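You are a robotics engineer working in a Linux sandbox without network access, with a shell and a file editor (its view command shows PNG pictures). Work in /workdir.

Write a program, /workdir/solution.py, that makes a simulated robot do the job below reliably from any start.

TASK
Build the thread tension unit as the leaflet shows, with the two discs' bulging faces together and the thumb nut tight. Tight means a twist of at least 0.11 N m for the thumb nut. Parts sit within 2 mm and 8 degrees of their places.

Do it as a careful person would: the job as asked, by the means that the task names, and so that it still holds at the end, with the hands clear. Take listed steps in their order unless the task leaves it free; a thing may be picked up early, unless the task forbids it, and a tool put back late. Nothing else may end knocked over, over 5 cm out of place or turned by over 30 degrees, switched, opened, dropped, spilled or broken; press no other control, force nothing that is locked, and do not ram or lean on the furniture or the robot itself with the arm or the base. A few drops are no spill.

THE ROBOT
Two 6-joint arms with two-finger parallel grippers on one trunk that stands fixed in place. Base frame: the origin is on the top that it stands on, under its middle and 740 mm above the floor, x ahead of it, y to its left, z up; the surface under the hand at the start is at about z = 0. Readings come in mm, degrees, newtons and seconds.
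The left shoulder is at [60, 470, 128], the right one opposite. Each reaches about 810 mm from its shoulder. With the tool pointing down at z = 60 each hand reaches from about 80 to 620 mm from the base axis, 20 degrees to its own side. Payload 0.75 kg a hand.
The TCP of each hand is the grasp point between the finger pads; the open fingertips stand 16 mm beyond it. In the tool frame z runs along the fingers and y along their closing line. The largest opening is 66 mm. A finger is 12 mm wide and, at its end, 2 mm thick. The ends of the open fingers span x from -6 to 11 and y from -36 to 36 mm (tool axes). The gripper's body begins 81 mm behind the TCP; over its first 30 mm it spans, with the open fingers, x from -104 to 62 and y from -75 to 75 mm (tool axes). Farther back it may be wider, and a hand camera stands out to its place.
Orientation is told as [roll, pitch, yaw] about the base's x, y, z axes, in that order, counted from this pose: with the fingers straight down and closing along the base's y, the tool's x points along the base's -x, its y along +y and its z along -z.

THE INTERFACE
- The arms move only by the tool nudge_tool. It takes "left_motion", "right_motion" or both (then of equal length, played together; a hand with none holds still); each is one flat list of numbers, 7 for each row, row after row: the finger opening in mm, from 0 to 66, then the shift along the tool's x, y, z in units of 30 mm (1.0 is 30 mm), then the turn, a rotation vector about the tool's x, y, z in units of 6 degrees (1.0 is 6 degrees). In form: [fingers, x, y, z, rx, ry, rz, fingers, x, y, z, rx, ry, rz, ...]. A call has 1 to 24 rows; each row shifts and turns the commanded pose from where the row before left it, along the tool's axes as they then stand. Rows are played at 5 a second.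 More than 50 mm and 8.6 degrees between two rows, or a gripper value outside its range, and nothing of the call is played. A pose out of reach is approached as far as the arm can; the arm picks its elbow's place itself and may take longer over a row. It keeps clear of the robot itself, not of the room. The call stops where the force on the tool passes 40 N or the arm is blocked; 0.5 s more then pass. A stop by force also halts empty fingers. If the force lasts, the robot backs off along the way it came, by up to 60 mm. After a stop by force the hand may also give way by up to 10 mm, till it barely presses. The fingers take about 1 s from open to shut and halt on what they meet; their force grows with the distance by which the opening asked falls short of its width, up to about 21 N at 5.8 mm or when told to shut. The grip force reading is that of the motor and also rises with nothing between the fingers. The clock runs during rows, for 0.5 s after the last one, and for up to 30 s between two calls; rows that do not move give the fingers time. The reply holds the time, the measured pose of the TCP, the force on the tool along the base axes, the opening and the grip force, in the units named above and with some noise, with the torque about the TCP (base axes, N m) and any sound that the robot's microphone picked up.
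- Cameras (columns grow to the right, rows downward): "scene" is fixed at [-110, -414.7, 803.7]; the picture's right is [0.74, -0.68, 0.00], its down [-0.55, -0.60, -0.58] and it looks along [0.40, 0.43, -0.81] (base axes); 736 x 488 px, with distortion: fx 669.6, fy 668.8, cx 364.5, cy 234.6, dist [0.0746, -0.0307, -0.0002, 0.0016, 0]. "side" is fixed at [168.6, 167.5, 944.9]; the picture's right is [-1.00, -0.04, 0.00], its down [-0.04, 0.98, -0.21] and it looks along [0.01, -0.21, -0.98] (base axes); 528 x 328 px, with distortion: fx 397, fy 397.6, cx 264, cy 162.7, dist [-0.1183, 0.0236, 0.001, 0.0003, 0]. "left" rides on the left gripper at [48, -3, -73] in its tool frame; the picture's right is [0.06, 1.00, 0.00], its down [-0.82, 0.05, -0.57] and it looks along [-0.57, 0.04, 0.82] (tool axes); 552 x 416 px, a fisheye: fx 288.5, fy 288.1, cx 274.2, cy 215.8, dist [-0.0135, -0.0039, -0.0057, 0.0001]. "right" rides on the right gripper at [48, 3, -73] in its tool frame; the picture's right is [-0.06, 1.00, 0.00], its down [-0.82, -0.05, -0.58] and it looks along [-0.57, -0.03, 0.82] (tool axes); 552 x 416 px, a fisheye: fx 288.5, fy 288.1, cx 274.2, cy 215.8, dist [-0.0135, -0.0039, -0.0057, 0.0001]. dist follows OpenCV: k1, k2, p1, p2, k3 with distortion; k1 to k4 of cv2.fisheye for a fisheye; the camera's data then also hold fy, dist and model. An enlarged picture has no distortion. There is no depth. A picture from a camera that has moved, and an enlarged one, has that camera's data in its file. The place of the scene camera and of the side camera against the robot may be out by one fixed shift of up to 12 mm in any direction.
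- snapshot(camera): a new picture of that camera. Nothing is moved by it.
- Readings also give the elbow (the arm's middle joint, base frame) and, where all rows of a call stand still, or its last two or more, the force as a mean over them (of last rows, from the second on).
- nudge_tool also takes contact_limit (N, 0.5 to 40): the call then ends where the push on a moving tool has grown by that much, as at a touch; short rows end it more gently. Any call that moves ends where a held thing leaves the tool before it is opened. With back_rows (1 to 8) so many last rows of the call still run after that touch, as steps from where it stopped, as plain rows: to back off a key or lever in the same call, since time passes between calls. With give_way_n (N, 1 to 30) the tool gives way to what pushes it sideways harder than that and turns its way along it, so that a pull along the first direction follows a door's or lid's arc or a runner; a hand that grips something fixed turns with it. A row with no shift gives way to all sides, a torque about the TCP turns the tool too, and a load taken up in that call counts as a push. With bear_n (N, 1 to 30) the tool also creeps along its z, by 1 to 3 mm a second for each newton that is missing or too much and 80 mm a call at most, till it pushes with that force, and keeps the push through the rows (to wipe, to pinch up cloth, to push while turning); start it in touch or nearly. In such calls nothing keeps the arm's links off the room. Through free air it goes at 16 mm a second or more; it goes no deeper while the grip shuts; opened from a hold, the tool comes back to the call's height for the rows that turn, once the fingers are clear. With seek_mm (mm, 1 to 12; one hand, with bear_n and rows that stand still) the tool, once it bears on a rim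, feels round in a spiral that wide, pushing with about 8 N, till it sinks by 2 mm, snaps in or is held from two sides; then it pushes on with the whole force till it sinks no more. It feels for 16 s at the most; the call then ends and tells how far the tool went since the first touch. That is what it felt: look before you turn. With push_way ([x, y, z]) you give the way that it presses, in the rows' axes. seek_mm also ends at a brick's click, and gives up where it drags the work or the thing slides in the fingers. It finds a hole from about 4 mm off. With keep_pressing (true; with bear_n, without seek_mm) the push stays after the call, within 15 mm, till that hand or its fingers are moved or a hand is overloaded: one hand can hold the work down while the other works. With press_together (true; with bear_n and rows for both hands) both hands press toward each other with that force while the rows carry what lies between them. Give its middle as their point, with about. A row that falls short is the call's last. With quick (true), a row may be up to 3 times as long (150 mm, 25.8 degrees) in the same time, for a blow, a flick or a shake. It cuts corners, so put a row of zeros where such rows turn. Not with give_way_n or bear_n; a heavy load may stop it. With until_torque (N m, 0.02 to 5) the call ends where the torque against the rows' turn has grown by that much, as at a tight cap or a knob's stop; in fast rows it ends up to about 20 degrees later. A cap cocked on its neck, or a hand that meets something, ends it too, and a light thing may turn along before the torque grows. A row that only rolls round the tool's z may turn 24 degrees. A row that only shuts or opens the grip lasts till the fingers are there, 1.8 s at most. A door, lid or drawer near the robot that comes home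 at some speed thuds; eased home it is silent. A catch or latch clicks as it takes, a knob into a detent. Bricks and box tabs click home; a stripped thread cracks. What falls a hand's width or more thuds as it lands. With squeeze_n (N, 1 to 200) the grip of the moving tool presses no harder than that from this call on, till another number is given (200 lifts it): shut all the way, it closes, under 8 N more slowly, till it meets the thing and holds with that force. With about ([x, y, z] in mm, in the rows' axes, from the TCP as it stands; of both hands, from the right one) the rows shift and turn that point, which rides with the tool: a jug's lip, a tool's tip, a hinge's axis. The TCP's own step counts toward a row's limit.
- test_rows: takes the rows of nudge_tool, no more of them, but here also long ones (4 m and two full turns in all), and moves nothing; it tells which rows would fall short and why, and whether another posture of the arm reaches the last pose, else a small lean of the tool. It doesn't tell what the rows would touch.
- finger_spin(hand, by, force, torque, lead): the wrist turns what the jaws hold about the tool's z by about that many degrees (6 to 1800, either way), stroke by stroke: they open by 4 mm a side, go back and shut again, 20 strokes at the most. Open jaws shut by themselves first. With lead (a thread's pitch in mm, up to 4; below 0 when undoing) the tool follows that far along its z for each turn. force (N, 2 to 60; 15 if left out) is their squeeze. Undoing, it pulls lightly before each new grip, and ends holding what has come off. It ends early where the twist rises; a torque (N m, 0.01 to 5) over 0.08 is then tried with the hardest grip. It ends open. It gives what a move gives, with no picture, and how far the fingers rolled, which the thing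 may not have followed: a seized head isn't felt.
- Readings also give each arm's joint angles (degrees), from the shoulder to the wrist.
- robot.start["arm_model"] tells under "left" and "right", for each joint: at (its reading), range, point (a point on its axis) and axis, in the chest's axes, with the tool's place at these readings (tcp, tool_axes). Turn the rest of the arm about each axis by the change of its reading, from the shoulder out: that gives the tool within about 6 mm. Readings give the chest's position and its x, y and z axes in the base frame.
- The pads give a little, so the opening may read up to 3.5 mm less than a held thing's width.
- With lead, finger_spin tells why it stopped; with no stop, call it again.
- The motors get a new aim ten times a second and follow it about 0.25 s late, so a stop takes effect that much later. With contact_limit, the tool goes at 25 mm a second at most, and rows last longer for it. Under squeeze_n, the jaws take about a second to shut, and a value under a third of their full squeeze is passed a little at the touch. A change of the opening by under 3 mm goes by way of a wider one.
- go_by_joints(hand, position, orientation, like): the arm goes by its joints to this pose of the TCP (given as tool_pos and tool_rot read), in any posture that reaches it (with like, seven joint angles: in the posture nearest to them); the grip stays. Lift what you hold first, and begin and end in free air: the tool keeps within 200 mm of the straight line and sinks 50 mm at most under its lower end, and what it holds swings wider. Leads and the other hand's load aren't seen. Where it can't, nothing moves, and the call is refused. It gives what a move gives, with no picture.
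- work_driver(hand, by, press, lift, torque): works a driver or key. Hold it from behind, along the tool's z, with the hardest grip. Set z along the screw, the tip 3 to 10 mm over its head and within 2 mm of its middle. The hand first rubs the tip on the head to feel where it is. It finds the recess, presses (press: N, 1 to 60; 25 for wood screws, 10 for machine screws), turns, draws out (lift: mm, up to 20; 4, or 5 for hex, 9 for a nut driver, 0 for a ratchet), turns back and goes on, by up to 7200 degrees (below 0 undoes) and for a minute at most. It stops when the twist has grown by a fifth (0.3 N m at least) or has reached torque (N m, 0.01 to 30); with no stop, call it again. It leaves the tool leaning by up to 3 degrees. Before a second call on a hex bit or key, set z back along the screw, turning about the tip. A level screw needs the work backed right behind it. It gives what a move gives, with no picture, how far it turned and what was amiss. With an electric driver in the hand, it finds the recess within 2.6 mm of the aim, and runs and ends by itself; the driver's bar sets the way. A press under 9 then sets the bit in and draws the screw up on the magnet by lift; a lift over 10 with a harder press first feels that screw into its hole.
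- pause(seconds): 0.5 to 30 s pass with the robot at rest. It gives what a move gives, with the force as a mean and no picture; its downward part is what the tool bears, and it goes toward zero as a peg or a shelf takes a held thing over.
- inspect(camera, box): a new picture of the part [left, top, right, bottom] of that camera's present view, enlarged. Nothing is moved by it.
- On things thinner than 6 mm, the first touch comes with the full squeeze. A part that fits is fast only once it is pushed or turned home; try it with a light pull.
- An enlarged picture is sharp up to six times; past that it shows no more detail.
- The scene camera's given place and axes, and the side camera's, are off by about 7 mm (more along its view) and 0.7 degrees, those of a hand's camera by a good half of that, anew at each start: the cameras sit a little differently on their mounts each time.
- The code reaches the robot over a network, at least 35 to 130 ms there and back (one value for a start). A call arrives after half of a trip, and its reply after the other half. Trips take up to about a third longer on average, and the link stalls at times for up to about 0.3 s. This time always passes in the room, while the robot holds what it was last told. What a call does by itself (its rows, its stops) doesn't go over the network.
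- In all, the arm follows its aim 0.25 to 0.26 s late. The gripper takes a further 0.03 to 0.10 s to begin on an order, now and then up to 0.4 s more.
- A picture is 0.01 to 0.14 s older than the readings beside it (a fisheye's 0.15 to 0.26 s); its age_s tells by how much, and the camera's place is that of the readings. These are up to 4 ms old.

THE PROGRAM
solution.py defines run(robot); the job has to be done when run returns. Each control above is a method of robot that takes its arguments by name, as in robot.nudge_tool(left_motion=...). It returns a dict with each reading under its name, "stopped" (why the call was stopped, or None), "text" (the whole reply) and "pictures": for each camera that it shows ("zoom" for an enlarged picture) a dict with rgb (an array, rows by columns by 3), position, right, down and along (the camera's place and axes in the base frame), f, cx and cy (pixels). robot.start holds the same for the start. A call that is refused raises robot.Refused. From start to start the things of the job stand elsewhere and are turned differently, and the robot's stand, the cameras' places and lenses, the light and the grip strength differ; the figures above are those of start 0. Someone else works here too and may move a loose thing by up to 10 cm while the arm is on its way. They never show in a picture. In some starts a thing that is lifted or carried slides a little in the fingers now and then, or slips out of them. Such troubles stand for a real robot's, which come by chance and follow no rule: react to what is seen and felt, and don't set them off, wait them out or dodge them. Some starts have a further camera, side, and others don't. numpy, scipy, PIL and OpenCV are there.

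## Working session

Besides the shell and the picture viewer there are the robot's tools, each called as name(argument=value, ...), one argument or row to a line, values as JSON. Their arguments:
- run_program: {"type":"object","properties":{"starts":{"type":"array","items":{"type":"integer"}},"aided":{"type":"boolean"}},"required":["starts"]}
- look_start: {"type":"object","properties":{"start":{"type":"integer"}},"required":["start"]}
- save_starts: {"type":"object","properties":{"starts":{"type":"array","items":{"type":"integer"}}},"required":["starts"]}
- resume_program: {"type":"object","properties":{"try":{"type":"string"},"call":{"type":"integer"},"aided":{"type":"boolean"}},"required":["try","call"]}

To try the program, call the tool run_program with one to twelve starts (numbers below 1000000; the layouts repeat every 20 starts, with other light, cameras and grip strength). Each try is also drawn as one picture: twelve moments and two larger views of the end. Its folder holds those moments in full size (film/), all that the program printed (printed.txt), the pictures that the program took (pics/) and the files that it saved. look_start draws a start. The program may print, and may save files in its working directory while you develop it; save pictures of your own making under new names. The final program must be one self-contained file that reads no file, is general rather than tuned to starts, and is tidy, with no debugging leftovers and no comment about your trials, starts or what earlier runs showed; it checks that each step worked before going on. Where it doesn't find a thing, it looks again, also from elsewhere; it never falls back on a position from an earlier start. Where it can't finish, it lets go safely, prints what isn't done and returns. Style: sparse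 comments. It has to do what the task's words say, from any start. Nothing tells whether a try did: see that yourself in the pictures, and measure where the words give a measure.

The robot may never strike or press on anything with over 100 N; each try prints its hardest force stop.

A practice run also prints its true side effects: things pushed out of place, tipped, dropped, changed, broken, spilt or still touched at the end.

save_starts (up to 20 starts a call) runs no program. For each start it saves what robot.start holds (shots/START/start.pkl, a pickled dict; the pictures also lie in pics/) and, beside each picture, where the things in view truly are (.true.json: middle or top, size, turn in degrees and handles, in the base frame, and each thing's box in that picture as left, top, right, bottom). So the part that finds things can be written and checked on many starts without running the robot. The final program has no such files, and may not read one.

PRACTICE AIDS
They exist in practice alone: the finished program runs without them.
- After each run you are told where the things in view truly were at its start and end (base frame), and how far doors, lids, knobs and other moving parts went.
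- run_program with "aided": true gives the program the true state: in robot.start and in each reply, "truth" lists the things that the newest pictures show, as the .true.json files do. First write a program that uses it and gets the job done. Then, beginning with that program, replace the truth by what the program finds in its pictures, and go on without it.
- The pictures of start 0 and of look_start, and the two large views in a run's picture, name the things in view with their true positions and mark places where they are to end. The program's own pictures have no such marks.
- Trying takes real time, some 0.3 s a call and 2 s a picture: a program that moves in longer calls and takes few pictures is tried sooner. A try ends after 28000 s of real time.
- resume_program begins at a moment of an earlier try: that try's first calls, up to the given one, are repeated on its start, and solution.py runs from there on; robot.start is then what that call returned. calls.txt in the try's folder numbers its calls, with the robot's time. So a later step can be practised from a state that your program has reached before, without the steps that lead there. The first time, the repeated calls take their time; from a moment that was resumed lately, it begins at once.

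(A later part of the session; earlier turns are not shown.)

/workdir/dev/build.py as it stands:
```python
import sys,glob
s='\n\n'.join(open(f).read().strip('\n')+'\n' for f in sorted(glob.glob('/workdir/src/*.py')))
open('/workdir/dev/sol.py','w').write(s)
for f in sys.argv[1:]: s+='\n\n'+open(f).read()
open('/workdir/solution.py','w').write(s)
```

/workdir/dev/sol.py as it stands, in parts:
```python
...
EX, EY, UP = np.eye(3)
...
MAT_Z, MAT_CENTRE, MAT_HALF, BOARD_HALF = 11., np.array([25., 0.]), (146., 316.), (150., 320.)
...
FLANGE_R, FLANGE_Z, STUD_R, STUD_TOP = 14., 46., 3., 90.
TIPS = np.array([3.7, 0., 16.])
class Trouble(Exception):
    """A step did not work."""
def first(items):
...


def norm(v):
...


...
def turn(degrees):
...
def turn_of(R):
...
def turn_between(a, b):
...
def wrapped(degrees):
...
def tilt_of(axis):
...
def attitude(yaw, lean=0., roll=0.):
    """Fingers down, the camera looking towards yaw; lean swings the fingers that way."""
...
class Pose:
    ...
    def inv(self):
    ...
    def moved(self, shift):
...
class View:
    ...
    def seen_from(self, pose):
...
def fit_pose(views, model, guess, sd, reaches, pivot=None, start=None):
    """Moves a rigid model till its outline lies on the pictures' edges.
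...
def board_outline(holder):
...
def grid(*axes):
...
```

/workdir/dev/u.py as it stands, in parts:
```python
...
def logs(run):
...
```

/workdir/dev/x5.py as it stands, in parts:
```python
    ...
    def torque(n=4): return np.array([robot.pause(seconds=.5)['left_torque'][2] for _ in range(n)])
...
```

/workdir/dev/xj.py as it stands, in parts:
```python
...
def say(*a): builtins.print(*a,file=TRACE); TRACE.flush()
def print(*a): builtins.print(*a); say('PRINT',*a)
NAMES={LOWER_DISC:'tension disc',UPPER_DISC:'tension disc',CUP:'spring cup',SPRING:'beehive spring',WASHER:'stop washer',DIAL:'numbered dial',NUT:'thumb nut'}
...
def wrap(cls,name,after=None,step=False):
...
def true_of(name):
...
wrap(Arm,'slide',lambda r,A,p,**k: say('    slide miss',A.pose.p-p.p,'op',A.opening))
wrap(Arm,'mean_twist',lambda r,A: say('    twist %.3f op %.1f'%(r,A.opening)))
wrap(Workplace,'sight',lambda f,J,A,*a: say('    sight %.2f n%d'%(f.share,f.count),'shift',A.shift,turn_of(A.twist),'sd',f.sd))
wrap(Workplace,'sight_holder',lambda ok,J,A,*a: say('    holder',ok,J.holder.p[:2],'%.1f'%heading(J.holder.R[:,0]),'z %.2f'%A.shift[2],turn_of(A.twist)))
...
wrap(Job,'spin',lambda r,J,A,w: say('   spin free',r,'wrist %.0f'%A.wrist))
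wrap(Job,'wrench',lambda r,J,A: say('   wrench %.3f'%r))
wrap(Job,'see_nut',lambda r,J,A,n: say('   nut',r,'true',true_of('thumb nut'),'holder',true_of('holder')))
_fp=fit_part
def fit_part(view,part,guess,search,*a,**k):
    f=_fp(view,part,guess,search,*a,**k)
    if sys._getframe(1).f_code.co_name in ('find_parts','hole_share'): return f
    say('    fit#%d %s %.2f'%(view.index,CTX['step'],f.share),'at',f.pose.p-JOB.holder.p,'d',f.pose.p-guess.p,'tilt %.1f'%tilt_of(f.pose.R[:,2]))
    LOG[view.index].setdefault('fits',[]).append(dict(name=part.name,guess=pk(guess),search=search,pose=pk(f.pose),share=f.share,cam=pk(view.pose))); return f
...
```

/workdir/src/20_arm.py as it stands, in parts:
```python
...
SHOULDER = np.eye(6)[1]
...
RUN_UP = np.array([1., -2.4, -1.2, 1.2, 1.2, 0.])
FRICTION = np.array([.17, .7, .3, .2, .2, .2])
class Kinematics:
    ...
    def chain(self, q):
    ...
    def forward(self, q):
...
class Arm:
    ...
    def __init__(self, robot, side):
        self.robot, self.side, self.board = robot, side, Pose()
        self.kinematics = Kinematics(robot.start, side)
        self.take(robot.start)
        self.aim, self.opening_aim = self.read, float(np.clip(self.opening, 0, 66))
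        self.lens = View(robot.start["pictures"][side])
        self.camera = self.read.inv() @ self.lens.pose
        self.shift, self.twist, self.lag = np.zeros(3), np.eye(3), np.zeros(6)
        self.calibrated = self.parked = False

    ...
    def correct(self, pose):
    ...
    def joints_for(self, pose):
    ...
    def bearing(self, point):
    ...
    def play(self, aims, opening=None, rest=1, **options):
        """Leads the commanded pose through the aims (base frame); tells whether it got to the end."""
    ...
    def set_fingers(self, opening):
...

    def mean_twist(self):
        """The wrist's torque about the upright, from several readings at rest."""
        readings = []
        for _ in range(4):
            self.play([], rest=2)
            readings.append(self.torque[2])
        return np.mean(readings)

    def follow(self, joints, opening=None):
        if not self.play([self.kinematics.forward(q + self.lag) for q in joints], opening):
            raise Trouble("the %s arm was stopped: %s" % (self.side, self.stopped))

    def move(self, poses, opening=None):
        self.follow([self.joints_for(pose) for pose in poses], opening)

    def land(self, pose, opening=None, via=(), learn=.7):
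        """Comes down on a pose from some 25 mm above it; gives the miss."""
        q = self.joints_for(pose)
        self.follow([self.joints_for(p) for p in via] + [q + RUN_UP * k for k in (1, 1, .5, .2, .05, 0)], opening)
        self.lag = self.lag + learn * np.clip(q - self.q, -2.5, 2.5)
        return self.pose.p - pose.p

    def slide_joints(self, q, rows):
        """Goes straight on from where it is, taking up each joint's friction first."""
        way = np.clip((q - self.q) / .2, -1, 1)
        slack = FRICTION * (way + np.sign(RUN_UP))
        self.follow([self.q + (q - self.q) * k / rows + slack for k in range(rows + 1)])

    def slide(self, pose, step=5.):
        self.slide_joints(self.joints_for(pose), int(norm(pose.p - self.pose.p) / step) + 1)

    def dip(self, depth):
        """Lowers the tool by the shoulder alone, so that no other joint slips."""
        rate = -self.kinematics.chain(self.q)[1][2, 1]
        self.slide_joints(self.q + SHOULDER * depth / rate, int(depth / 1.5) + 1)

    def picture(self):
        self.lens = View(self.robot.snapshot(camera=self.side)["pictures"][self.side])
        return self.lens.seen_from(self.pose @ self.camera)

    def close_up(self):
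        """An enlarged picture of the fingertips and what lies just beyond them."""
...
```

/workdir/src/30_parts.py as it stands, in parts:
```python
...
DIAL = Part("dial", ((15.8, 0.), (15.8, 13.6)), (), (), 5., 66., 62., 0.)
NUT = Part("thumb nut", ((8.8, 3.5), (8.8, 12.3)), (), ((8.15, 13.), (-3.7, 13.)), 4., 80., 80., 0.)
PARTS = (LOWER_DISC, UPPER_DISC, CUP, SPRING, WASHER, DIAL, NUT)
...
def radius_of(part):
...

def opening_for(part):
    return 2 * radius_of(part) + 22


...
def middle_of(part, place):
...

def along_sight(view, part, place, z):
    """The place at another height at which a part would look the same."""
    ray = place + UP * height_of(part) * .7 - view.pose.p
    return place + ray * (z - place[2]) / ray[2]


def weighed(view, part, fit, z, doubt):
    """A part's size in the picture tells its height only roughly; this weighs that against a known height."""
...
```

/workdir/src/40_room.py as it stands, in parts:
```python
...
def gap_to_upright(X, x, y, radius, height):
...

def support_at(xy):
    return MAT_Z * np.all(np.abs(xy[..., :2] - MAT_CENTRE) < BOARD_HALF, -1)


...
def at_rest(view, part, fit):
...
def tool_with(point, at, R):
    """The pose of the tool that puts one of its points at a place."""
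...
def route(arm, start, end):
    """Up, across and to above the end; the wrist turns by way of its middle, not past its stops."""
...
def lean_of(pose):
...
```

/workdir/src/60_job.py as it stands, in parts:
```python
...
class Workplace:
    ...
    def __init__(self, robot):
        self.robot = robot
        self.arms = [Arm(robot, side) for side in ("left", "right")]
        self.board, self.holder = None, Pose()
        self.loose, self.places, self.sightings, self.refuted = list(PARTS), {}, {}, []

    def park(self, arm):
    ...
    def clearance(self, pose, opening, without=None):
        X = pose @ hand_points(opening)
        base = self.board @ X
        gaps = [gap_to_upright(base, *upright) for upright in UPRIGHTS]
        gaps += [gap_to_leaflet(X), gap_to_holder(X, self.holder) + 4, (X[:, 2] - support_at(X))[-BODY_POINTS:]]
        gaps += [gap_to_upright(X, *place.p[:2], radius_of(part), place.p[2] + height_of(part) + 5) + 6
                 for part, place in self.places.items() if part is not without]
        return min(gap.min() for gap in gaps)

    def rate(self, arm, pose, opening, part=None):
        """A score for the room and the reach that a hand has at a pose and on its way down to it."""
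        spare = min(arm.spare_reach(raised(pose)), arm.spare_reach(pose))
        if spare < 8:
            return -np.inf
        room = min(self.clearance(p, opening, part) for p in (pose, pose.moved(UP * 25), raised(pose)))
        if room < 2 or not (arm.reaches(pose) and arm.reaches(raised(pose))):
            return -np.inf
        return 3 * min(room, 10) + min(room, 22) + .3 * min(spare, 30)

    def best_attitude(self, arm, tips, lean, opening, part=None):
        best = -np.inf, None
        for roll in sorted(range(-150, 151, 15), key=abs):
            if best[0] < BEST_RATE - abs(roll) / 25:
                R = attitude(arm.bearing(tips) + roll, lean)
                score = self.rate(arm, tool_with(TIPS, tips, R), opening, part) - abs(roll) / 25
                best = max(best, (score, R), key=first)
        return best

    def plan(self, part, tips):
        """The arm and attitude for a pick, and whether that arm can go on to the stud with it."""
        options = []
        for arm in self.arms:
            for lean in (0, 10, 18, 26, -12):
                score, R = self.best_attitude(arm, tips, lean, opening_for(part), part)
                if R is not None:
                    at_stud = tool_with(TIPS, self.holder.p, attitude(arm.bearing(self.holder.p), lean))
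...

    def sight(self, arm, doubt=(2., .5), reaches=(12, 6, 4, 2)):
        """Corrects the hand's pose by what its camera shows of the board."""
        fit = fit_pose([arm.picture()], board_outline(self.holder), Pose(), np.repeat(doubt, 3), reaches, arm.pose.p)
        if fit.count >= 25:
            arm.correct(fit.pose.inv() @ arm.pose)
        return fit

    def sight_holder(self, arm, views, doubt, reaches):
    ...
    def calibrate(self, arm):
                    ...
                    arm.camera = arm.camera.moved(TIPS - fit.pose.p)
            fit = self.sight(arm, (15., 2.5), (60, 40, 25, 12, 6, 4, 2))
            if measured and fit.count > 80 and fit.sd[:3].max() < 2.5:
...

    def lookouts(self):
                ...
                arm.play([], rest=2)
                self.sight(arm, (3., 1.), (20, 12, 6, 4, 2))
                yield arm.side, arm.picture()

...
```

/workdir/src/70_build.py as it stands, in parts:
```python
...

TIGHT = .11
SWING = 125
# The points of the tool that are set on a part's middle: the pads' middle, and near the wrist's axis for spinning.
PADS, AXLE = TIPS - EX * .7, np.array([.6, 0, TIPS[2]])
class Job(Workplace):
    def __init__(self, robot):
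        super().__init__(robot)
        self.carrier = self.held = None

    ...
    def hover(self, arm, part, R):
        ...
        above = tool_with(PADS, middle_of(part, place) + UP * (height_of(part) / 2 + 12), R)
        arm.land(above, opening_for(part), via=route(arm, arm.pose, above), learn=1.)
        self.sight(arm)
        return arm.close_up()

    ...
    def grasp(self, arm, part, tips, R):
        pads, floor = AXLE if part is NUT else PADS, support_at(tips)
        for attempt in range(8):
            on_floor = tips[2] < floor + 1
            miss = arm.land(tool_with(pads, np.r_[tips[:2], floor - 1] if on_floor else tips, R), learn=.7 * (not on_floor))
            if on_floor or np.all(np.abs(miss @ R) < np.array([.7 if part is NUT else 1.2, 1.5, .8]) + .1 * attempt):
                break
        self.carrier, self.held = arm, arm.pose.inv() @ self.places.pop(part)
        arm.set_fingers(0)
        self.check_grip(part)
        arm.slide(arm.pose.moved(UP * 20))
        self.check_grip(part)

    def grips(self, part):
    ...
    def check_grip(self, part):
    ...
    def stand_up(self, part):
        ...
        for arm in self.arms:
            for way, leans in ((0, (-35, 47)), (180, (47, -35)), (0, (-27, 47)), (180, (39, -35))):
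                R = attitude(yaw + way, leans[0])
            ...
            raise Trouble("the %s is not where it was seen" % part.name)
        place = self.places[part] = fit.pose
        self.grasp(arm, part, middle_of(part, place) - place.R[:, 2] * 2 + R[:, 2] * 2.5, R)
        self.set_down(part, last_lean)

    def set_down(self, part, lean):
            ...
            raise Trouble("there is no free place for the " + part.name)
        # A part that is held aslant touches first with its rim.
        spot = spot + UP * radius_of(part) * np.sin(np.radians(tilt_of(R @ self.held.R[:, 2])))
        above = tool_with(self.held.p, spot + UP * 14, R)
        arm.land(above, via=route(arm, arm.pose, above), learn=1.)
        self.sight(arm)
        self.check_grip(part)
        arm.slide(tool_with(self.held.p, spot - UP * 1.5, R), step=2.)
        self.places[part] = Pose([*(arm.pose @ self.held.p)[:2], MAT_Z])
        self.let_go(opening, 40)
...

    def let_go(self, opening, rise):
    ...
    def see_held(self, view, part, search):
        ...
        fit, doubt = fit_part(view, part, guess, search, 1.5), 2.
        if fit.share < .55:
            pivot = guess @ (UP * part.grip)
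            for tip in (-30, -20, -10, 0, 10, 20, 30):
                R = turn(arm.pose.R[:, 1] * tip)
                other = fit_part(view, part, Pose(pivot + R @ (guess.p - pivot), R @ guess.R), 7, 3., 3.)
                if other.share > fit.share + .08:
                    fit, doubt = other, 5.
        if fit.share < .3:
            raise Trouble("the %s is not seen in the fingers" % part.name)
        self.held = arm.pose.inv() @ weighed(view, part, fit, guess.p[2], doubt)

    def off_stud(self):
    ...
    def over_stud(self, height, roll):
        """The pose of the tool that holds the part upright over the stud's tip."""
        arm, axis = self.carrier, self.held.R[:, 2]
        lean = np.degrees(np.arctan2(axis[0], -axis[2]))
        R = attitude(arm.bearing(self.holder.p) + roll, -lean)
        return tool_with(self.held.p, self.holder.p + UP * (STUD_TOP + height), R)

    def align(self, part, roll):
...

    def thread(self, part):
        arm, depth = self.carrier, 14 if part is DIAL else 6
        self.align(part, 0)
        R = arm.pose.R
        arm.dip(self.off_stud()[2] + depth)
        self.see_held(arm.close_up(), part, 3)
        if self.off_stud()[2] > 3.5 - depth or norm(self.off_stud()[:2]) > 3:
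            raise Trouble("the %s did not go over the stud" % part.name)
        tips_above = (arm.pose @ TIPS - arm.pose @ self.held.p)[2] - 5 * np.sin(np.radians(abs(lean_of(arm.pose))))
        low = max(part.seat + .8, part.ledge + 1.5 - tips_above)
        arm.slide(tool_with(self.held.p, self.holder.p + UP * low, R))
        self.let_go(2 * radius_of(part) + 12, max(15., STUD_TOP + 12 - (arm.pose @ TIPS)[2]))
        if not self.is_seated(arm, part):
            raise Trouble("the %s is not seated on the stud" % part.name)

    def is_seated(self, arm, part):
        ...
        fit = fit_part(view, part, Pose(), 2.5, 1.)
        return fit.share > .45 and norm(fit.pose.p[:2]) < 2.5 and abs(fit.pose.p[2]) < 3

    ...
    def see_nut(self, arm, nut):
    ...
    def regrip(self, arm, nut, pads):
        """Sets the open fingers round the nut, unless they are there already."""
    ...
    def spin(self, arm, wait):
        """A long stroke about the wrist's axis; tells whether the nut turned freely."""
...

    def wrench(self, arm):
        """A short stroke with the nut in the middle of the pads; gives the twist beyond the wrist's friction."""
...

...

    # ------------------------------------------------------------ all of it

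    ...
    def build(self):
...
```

View /workdir/v/c.png

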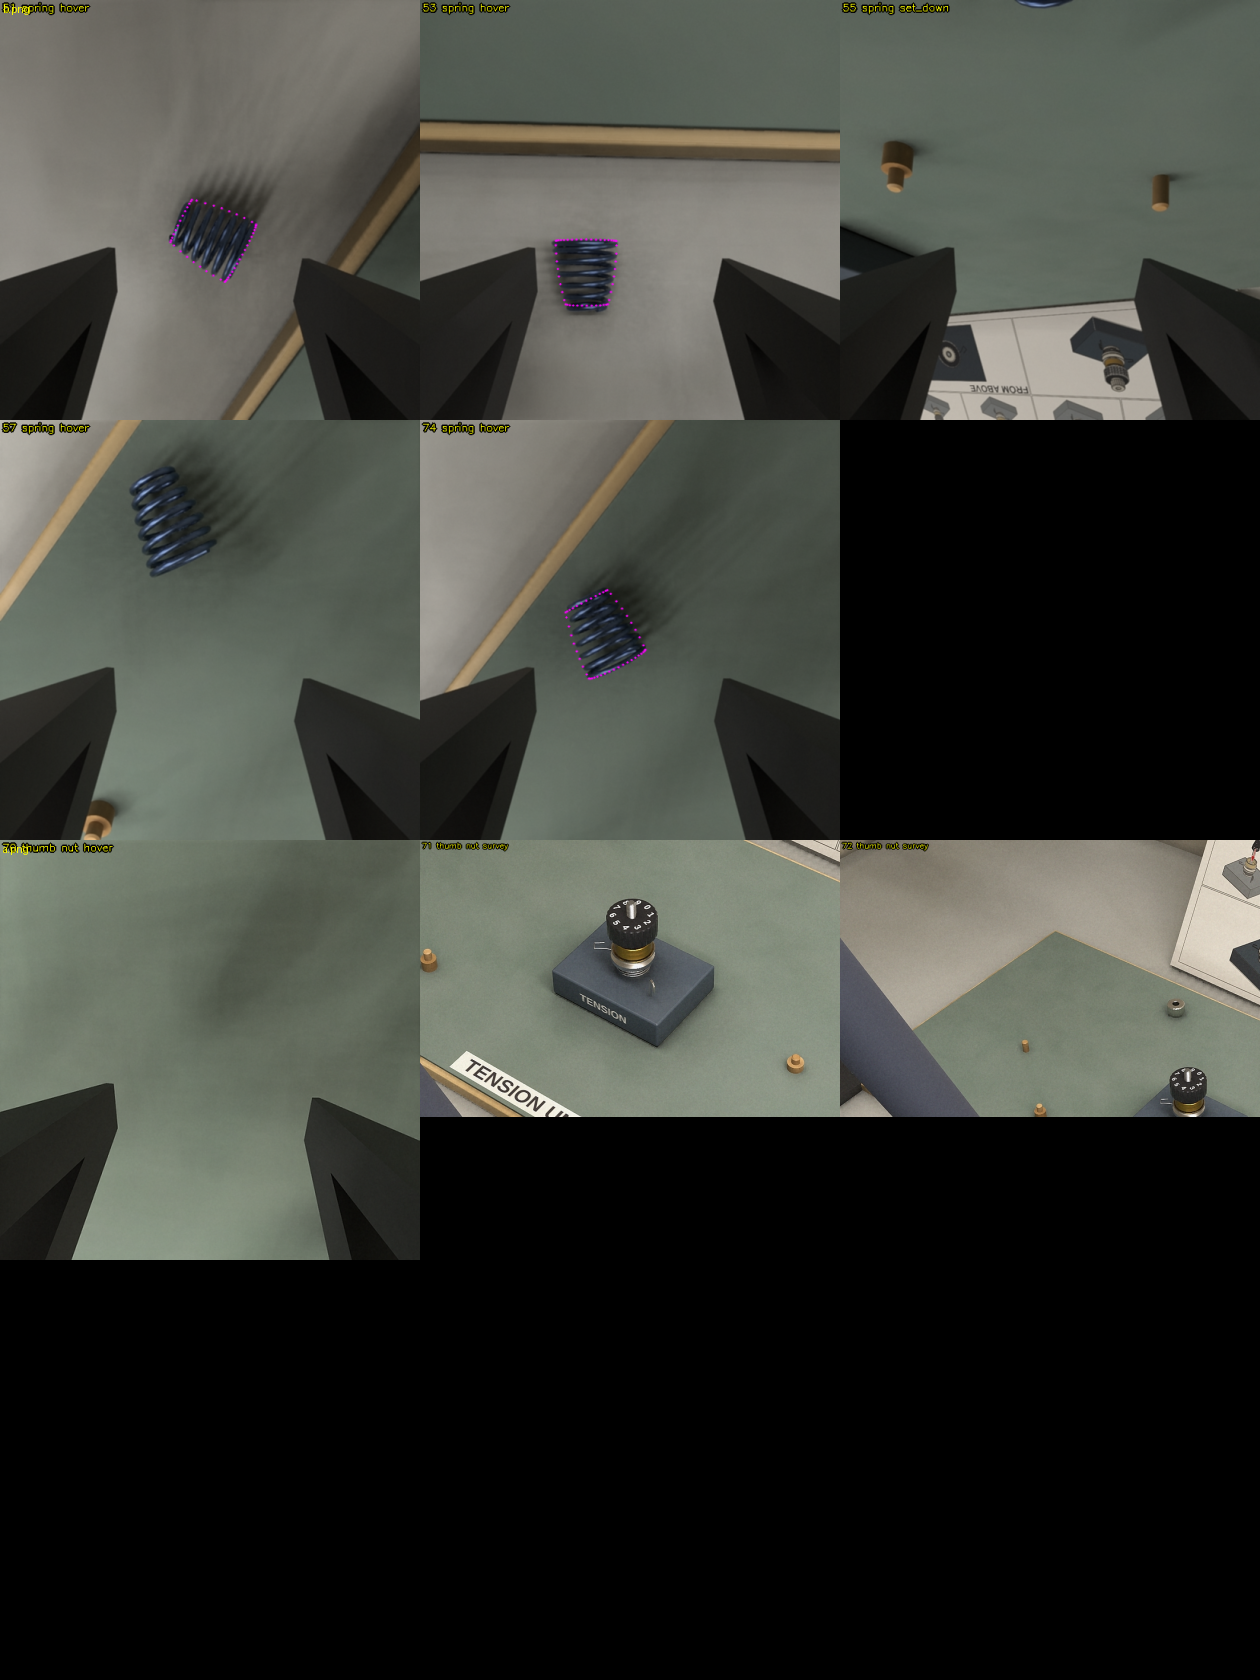

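```bash
cd /workdir && python3 - <<'EOF'
import re
def sub(path, old, new, count=1):
    s=open(path).read(); assert old in s, (path, old); open(path,'w').write(s.replace(old,new,count))

# ---- arm
A='src/20_arm.py'
sub(A,'''        self.shift, self.twist, self.lag = np.zeros(3), np.eye(3), np.zeros(6)
''','''        self.shift, self.twist, self.lag, self.q_aim = np.zeros(3), np.eye(3), np.zeros(6), self.q
''')
sub(A,'''    def mean_twist(self):
        """The wrist's torque about the upright, from several readings at rest."""
        readings = []
        for _ in range(4):
            self.play([], rest=2)
            readings.append(self.torque[2])
        return np.mean(readings)

''','')
sub(A,'''    def follow(self, joints, opening=None):
        if not self.play([self.kinematics.forward(q + self.lag) for q in joints], opening):
            raise Trouble("the %s arm was stopped: %s" % (self.side, self.stopped))
''','''    def follow(self, joints, opening=None):
        self.q_aim = joints[-1] + self.lag
        if not self.play([self.kinematics.forward(q + self.lag) for q in joints], opening):
            raise Trouble("the %s arm was stopped" % self.side)
''')
sub(A,'''        self.lag = self.lag + learn * np.clip(q - self.q, -2.5, 2.5)
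        return self.pose.p - pose.p
''','''        miss = self.pose.p - pose.p
        if miss[2] < blocked:
            self.lag = self.lag + learn * np.clip(q - self.q, -2.5, 2.5)
        return miss
''')
sub(A,"via=(), learn=.7):","via=(), learn=.7, blocked=np.inf):")
sub(A,'''    def slide_joints(self, q, rows):
        """Goes straight on from where it is, taking up each joint's friction first."""
        way = np.clip((q - self.q) / .2, -1, 1)
        slack = FRICTION * (way + np.sign(RUN_UP))
        self.follow([self.q + (q - self.q) * k / rows + slack for k in range(rows + 1)])

    def slide(self, pose, step=5.):
        self.slide_joints(self.joints_for(pose), int(norm(pose.p - self.pose.p) / step) + 1)

    def dip(self, depth):
        """Lowers the tool by the shoulder alone, so that no other joint slips."""
        rate = -self.kinematics.chain(self.q)[1][2, 1]
        self.slide_joints(self.q + SHOULDER * depth / rate, int(depth / 1.5) + 1)
''','''    def slide(self, pose, step=5.):
        """Goes straight on from where it is, taking up each joint's friction first."""
        way, rows = self.joints_for(pose) - self.q, int(norm(pose.p - self.pose.p) / step) + 1
        slack = FRICTION * (np.clip(way / .2, -1, 1) + np.sign(RUN_UP))
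        self.follow([self.q + way * k / rows + slack for k in range(rows + 1)])

    def dip(self, depth):
        """Goes on down by the shoulder alone, so that no other joint slips."""
        way, rows = SHOULDER * depth / -self.kinematics.chain(self.q)[1][2, 1], int(depth / 1.5) + 1
        self.follow([self.q_aim - self.lag + way * (k + 1) / rows for k in range(rows)])
''')

# ---- room
R='src/40_room.py'
sub(R,'''def support_at(xy):''','''def gap_to_board(X):
    return np.maximum((np.abs(X[..., :2] - MAT_CENTRE) - BOARD_HALF).max(-1), X[..., 2] - MAT_Z)


def support_at(xy):''')

P='src/30_parts.py'
sub(P,'''def opening_for(part):
    return 2 * radius_of(part) + 22
''','''def opening_for(part):
    return 2 * radius_of(part) + 14
''')
sub(P,'''def along_sight(''','''def fit_tilted(view, part, guess, tool):
    """Fits a part that may have tilted in the fingers."""
    pivot, fits = middle_of(part, guess), []
    for side, tip in grid([0., -10., 10.], np.arange(-32., 33, 8)):
        R = turn(tool.R @ (side, tip, 0))
        fits.append(fit_part(view, part, Pose(pivot + R @ (guess.p - pivot), R @ guess.R), 5, 2.5, 4.))
    best = max(fits, key=lambda fit: fit.share - norm(turn_of(fit.pose.R @ guess.R.T)) / 400)
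    return fit_part(view, part, best.pose, 1, 1., 3.)


def along_sight(''')

J='src/60_job.py'
sub(J,'''self.loose, self.places, self.sightings, self.refuted = list(PARTS), {}, {}, []
''','''self.loose, self.places, self.sightings = list(PARTS), {}, {}
        self.refuted, self.failed_grips = [], []
''')
sub(J,'''        gaps += [gap_to_upright(X, *place.p''','''        gaps += [gap_to_board(X) + 3] * bool(support_at(pose @ TIPS) == 0)
        gaps += [gap_to_upright(X, *place.p''')
sub(J,'''        return 3 * min(room, 10) + min(room, 22) + .3 * min(spare, 30)
''','''        failures = sum(norm(p.p - pose.p) < 30 and norm(turn_of(p.R @ pose.R.T)) < 20 for p in self.failed_grips)
        return 3 * min(room, 10) + min(room, 22) + .3 * min(spare, 30) - 15 * failures
''')
sub(J,'''        best = -np.inf, None
        for roll in sorted(range(-150, 151, 15), key=abs):
''','''        best, bearing = (-np.inf, None), arm.bearing(tips)
        for roll in sorted(wrapped(np.arange(0, 360, 15) - bearing), key=abs):
''')
sub(J,"R = attitude(arm.bearing(tips) + roll, lean)","R = attitude(bearing + roll, lean)")
sub(J,"(0, 10, 18, 26, -12)","(0, 10, 18, 26, -12, -22)")
sub(J,'''    def sight(self, arm, doubt=(2., .5), reaches=(12, 6, 4, 2)):
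        """Corrects the hand's pose by what its camera shows of the board."""
        fit = fit_pose([arm.picture()], board_outline(self.holder), Pose(), np.repeat(doubt, 3), reaches, arm.pose.p)
        if fit.count >= 25:
            arm.correct(fit.pose.inv() @ arm.pose)
        return fit
''','''    def sight(self, arm):
        """Corrects the hand's pose by what its camera shows of the board."""
        view, model, best = arm.picture(), board_outline(self.holder), None
        for doubt, reaches in (((2., .5), (12,)), ((6., 1.5), (36, 22, 12)), ((15., 2.5), (60, 40, 25, 12))):
            fit = fit_pose([view], model, Pose(), np.repeat(doubt, 3), reaches + (6, 4, 2), arm.pose.p)
            if best is None or not arm.calibrated or fit.count > 1.25 * best.count + 8:
                best = fit
        if best.count >= 25:
            arm.correct(best.pose.inv() @ arm.pose)
        return best
''')
sub(J,"fit = self.sight(arm, (15., 2.5), (60, 40, 25, 12, 6, 4, 2))","fit = self.sight(arm)")
sub(J,"self.sight(arm, (3., 1.), (20, 12, 6, 4, 2))","self.sight(arm)")

B='src/70_build.py'
sub(B,"self.carrier = self.held = None","self.carrier, self.held, self.held_share = None, None, 1.")
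sub(B,"arm.land(above, opening_for(part), via=","arm.land(above, opening_for(part) + 8, via=")
sub(B,'''        for attempt in range(8):
            on_floor = tips[2] < floor + 1
            miss = arm.land(tool_with(pads, np.r_[tips[:2], floor - 1] if on_floor else tips, R), learn=.7 * (not on_floor))
            if on_floor or np.all(np.abs(miss @ R) < np.array([.7 if part is NUT else 1.2, 1.5, .8]) + .1 * attempt):
                break
        self.carrier, self.held = arm, arm.pose.inv() @ self.places.pop(part)
        arm.set_fingers(0)
        self.check_grip(part)
        arm.slide(arm.pose.moved(UP * 20))
        self.check_grip(part)
''','''        on_floor, blocked = tips[2] < floor + 1, 0
        pose = tool_with(pads, np.r_[tips[:2], floor - 1] if on_floor else tips, R)
        self.failed_grips.append(pose)
        for attempt in range(8):
            miss = arm.land(pose, opening_for(part), learn=.7 * (not on_floor), blocked=4.)
            blocked += miss[2] > 4
            if blocked > 1:
                raise Trouble("something is in the way at the " + part.name)
            if miss[2] < 4 and on_floor or np.all(np.abs(miss @ R) < np.array([.7 if part is NUT else 1.2, 1.5, .8]) + .1 * attempt):
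                break
        self.carrier, self.held, self.held_share = arm, arm.pose.inv() @ self.places.pop(part), .83
        arm.set_fingers(0)
        self.check_grip(part)
        arm.slide(arm.pose.moved(UP * 20))
        self.check_grip(part)
        self.failed_grips.pop()
''')
sub(B,'''        place = self.places[part] = fit.pose
''','''        place = self.places[part] = at_rest(view, part, fit)
''')
sub(B,"for way, leans in ((0, (-35, 47)), (180, (47, -35)), (0, (-27, 47)), (180, (39, -35))):",
      "for way, leans in ((0, (-38, 47)), (180, (47, -38)), (0, (-30, 47)), (180, (39, -38))):")
sub(B,'''        # A part that is held aslant touches first with its rim.
        spot = spot + UP * radius_of(part) * np.sin(np.radians(tilt_of(R @ self.held.R[:, 2])))
        above = tool_with(self.held.p, spot + UP * 14, R)
        arm.land(above, via=route(arm, arm.pose, above), learn=1.)
        self.sight(arm)
        self.check_grip(part)
        arm.slide(tool_with(self.held.p, spot - UP * 1.5, R), step=2.)
''','''        above = tool_with(self.held.p, spot + UP * 16, R)
        arm.land(above, via=route(arm, arm.pose, above), learn=1.)
        self.sight(arm)
        self.see_held(arm.close_up(), part, 4)
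        arm.slide(tool_with(self.held.p, spot - UP * 2.5, R), step=2.)
''')
sub(B,'''        if fit.share < .55:
            pivot = guess @ (UP * part.grip)
            for tip in (-30, -20, -10, 0, 10, 20, 30):
                R = turn(arm.pose.R[:, 1] * tip)
                other = fit_part(view, part, Pose(pivot + R @ (guess.p - pivot), R @ guess.R), 7, 3., 3.)
                if other.share > fit.share + .08:
                    fit, doubt = other, 5.
        if fit.share < .3:
            raise Trouble("the %s is not seen in the fingers" % part.name)
        self.held = arm.pose.inv() @ weighed(view, part, fit, guess.p[2], doubt)
''','''        if fit.share < self.held_share - .1:
            other = fit_tilted(view, part, guess, arm.pose)
            if other.share > fit.share + .07:
                fit, doubt = other, 5.
        if fit.share < .4:
            raise Trouble("the %s is not seen in the fingers" % part.name)
        self.held, self.held_share = arm.pose.inv() @ weighed(view, part, fit, guess.p[2], doubt), fit.share
''')
sub(B,'''        arm, axis = self.carrier, self.held.R[:, 2]
        lean = np.degrees(np.arctan2(axis[0], -axis[2]))
        R = attitude(arm.bearing(self.holder.p) + roll, -lean)
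        return tool_with(self.held.p, self.holder.p + UP * (STUD_TOP + height), R)
''','''        R = attitude(self.carrier.bearing(self.holder.p) + roll)
        axis = R @ self.held.R[:, 2]
        R = turn_between(axis, UP) @ R if tilt_of(axis) > 3 else R
        return tool_with(self.held.p, self.holder.p + UP * (STUD_TOP + height), R)
''')
sub(B,'''    def thread(self, part):
        arm, depth = self.carrier, 14 if part is DIAL else 6
        self.align(part, 0)
        R = arm.pose.R
        arm.dip(self.off_stud()[2] + depth)
        self.see_held(arm.close_up(), part, 3)
        if self.off_stud()[2] > 3.5 - depth or norm(self.off_stud()[:2]) > 3:
            raise Trouble("the %s did not go over the stud" % part.name)
        tips_above = (arm.pose @ TIPS - arm.pose @ self.held.p)[2] - 5 * np.sin(np.radians(abs(lean_of(arm.pose))))
        low = max(part.seat + .8, part.ledge + 1.5 - tips_above)
        arm.slide(tool_with(self.held.p, self.holder.p + UP * low, R))
        self.let_go(2 * radius_of(part) + 12, max(15., STUD_TOP + 12 - (arm.pose @ TIPS)[2]))
''','''    def put_over(self, part, depth):
        arm = self.carrier
        for _ in range(3):
            arm.dip(self.off_stud()[2] + depth)
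            self.see_held(arm.close_up(), part, 3)
            if norm(self.off_stud()[:2]) > 2.5:
                break
            if self.off_stud()[2] < 1.5 - depth:
                return
        raise Trouble("the %s did not go over the stud" % part.name)

    def thread(self, part):
        arm = self.carrier
        self.align(part, 0)
        self.put_over(part, 14 if part is DIAL else 6)
        R = self.over_stud(0, 0).R
        tips = TIPS + grid([-5., 5.], [-radius_of(part) - 6, radius_of(part) + 6], [0.])
        low = max(part.seat + .8, part.ledge + 1.5 - ((tips - self.held.p) @ R[2]).min())
        arm.slide(tool_with(self.held.p, self.holder.p + UP * low, R))
        self.let_go(opening_for(part), max(15., STUD_TOP + 12 - (arm.pose @ TIPS)[2]))
''')
sub(B,"return fit.share > .45 and norm(fit.pose.p[:2]) < 2.5 and abs(fit.pose.p[2]) < 3","return fit.share > .58 and norm(fit.pose.p[:2]) < 2.5 and abs(fit.pose.p[2]) < 2.5")
s=open(B).read()
a=s.index("    def wrench(self, arm):"); b=s.index("    # ------------------------------------------------------------ all of it")
s=s[:a]+'''    def wrench(self, arm, twist):
        """A short stroke with the nut in the middle of the pads; tells whether the nut took the twist."""
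        arm.roll(4, 32, 0)
        arm.play([], 0, rest=6)
        centre = PADS * (1, 1, 0)
        stroke = [arm.aim @ Pose(centre - turn(UP * a) @ centre, turn(UP * a)) for a in range(3, 37, 3)]
        taken = not arm.play(stroke, rest=0, until_torque=twist) and "torque" in arm.stopped
        arm.roll(arm.wrist - SWING, 32, 2)
        return taken

    def screw_on(self):
        """Runs the nut down and tightens it step by step; gives the twist that it took."""
        arm = self.carrier
        self.align(NUT, SWING)
        arm.dip(self.off_stud()[2] + 5)
        nut, self.carrier = np.r_[self.holder.p[:2], STUD_TOP - 4], None
        firm, taken, slips = not self.spin(arm, 0), [0.], 0
        for _ in range(40):
            nut = self.see_nut(arm, nut)
            if firm and nut[2] < NUT.seat + 2:
                self.regrip(arm, nut, PADS)
                twist = TWISTS[len(taken) - 1]
                if self.wrench(arm, twist):
                    taken.append(twist)
                else:
                    firm, slips = len(taken) > 1, slips + 1
                if len(taken) > len(TWISTS) or slips > (1 if taken[-1] > TIGHT else 6):
                    break
            else:
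                self.regrip(arm, nut, AXLE)
                firm = not self.spin(arm, 4)
                nut = nut - UP * .7 * (not firm)
        arm.slide(arm.pose.moved(UP * 30), step=12.)
        return taken[-1]

'''+s[b:]
s=s.replace("TIGHT = .11\nSWING = 125","TIGHT, TWISTS = .11, (.1, .115, .13, .14, .15, .15, .16)\nSWING = 125")
s=s.replace('''        for arm in self.arms:
            if not arm.parked:
                if arm is not self.carrier:''','''        for arm in self.arms:
            arm.lag = np.clip(arm.lag, -1.5, 1.5)
            if not arm.parked:
                if arm is not self.carrier:''')
open(B,'w').write(s)

X='dev/xj.py'
sub(X,"wrap(Arm,'mean_twist',lambda r,A: say('    twist %.3f op %.1f'%(r,A.opening)))\n","")
sub(X,"lambda r,J,A: say('   wrench %.3f'%r)","lambda r,J,A,t: say('   wrench',t,r)")
sub(X,"in ('find_parts','hole_share'): return f","in ('find_parts','hole_share') or (sys._getframe(1).f_code.co_name=='fit_tilted' and search>1): return f")
sub(X,"wrap(Job,'see_nut'","""def held_truth(r,J,v,part,s):
    P=J.carrier.pose@J.held; c=J.board@middle_of(part,P); T=true_of(NAMES[part]); T=min(T,key=lambda t:norm(np.array(t[0])-c)) if T else None
    say('    held',J.held.p-TIPS,'axis',J.held.R[:2,2],'true',T,'holder',true_of('holder'),'off',J.off_stud())
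wrap(Job,'see_held',held_truth)
wrap(Job,'see_nut'""")
EOF
python3 - <<'EOF'
import sys,os; os.chdir('/workdir'); os.system('python3 dev/build.py dev/xj.py'); sys.path.insert(0,'dev')
from u import *
import time
for s in (0,2,4,6,7,9):
  L=logs('020_start%d'%s); P={p.name:p for p in PARTS}; seen=set()
  for k,e in enumerate(L):
    if e['step']=='align' and e.get('fits') and (e['part'] not in seen or e['fits'][0]['share']<.6):
        seen.add(e['part']); f=e['fits'][0]; v=e['v'].seen_from(Pose(*f['cam'])); t=time.time()
        if f['share']>.8: continue
        o=fit_tilted(v,P[f['name']],Pose(*f['guess']),e['pose'])
        print(s,k,e['part'],'%.2f -> %.2f'%(f['share'],o.share),'d',o.pose.p-f['pose'][0],'tilt %.1f'%tilt_of(o.pose.R[:,2]),'%.1fs'%(time.time()-t),[t['tilt'] for t in e['truth'] if t['centre'][2]>85 and t['size'][0]<40])
EOF
```

```text
0 36 upper disc 0.45 -> 0.87 d [-0.95  2.04  4.23] tilt 11.0 1.1s [169]
0 37 upper disc 0.54 -> 0.87 d [-1.04  2.11  5.89] tilt 12.4 1.0s [167]
0 38 upper disc 0.57 -> 0.69 d [-1.23  1.99  5.52] tilt 14.0 1.1s [168]
2 48 spring 0.69 -> 0.71 d [ 0.05 -0.01  0.52] tilt 3.9 0.6s [0]
2 55 stop washer 0.74 -> 0.83 d [-0.17 -0.51  0.68] tilt 2.5 0.5s [1]
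2 65 dial 0.73 -> 0.76 d [0.22 0.1  0.08] tilt 2.9 0.6s [0]
2 88 thumb nut 0.73 -> 0.79 d [-0.35 -0.25  0.38] tilt 0.5 0.9s [1]
4 20 lower disc 0.79 -> 0.75 d [-0.05 -0.17  0.12] tilt 1.2 0.6s [1]
4 25 lower disc 0.48 -> 0.74 d [ 0.35  0.62 -0.43] tilt 5.6 0.6s [6]
4 51 spring 0.74 -> 0.74 d [ 0.02 -0.03 -0.13] tilt 0.9 0.6s [1]
4 59 stop washer 0.74 -> 0.76 d [-0.07 -0.19  0.19] tilt 1.5 0.5s [1]
4 73 dial 0.64 -> 0.75 d [0.16 0.14 0.  ] tilt 3.9 0.7s [2]
4 80 thumb nut 0.67 -> 0.75 d [-0.16 -0.26  0.29] tilt 1.2 0.9s [0]
6 48 spring 0.76 -> 0.78 d [ 0.85 -2.05  0.39] tilt 9.7 0.6s [2]
6 55 stop washer 0.69 -> 0.64 d [ 0.11  0.21 -0.46] tilt 1.3 0.5s [2]
6 64 dial 0.67 -> 0.78 d [0.16 0.35 0.26] tilt 3.8 0.6s [1]
6 76 thumb nut 0.66 -> 0.74 d [-0.26 -0.16  0.23] tilt 0.7 0.9s [1]
7 20 lower disc 0.79 -> 0.83 d [ 0.05  0.06 -0.08] tilt 0.4 0.6s [0]
9 14 lower disc 0.79 -> 0.78 d [-0.   -0.03  0.06] tilt 1.7 0.6s [1]
```

```bash
cd /workdir && python3 - <<'EOF'
def sub(path, old, new, count=1):
    s=open(path).read(); assert old in s, (path, old); open(path,'w').write(s.replace(old,new,count))
sub('src/70_build.py',"            if other.share > fit.share + .07:","            if other.share > fit.share + (.07 if tilt_of(guess.R.T @ other.pose.R[:, 2]) > 5 else .15):")
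EOF
python3 dev/build.py dev/xj.py
```

```text
(no output)
```

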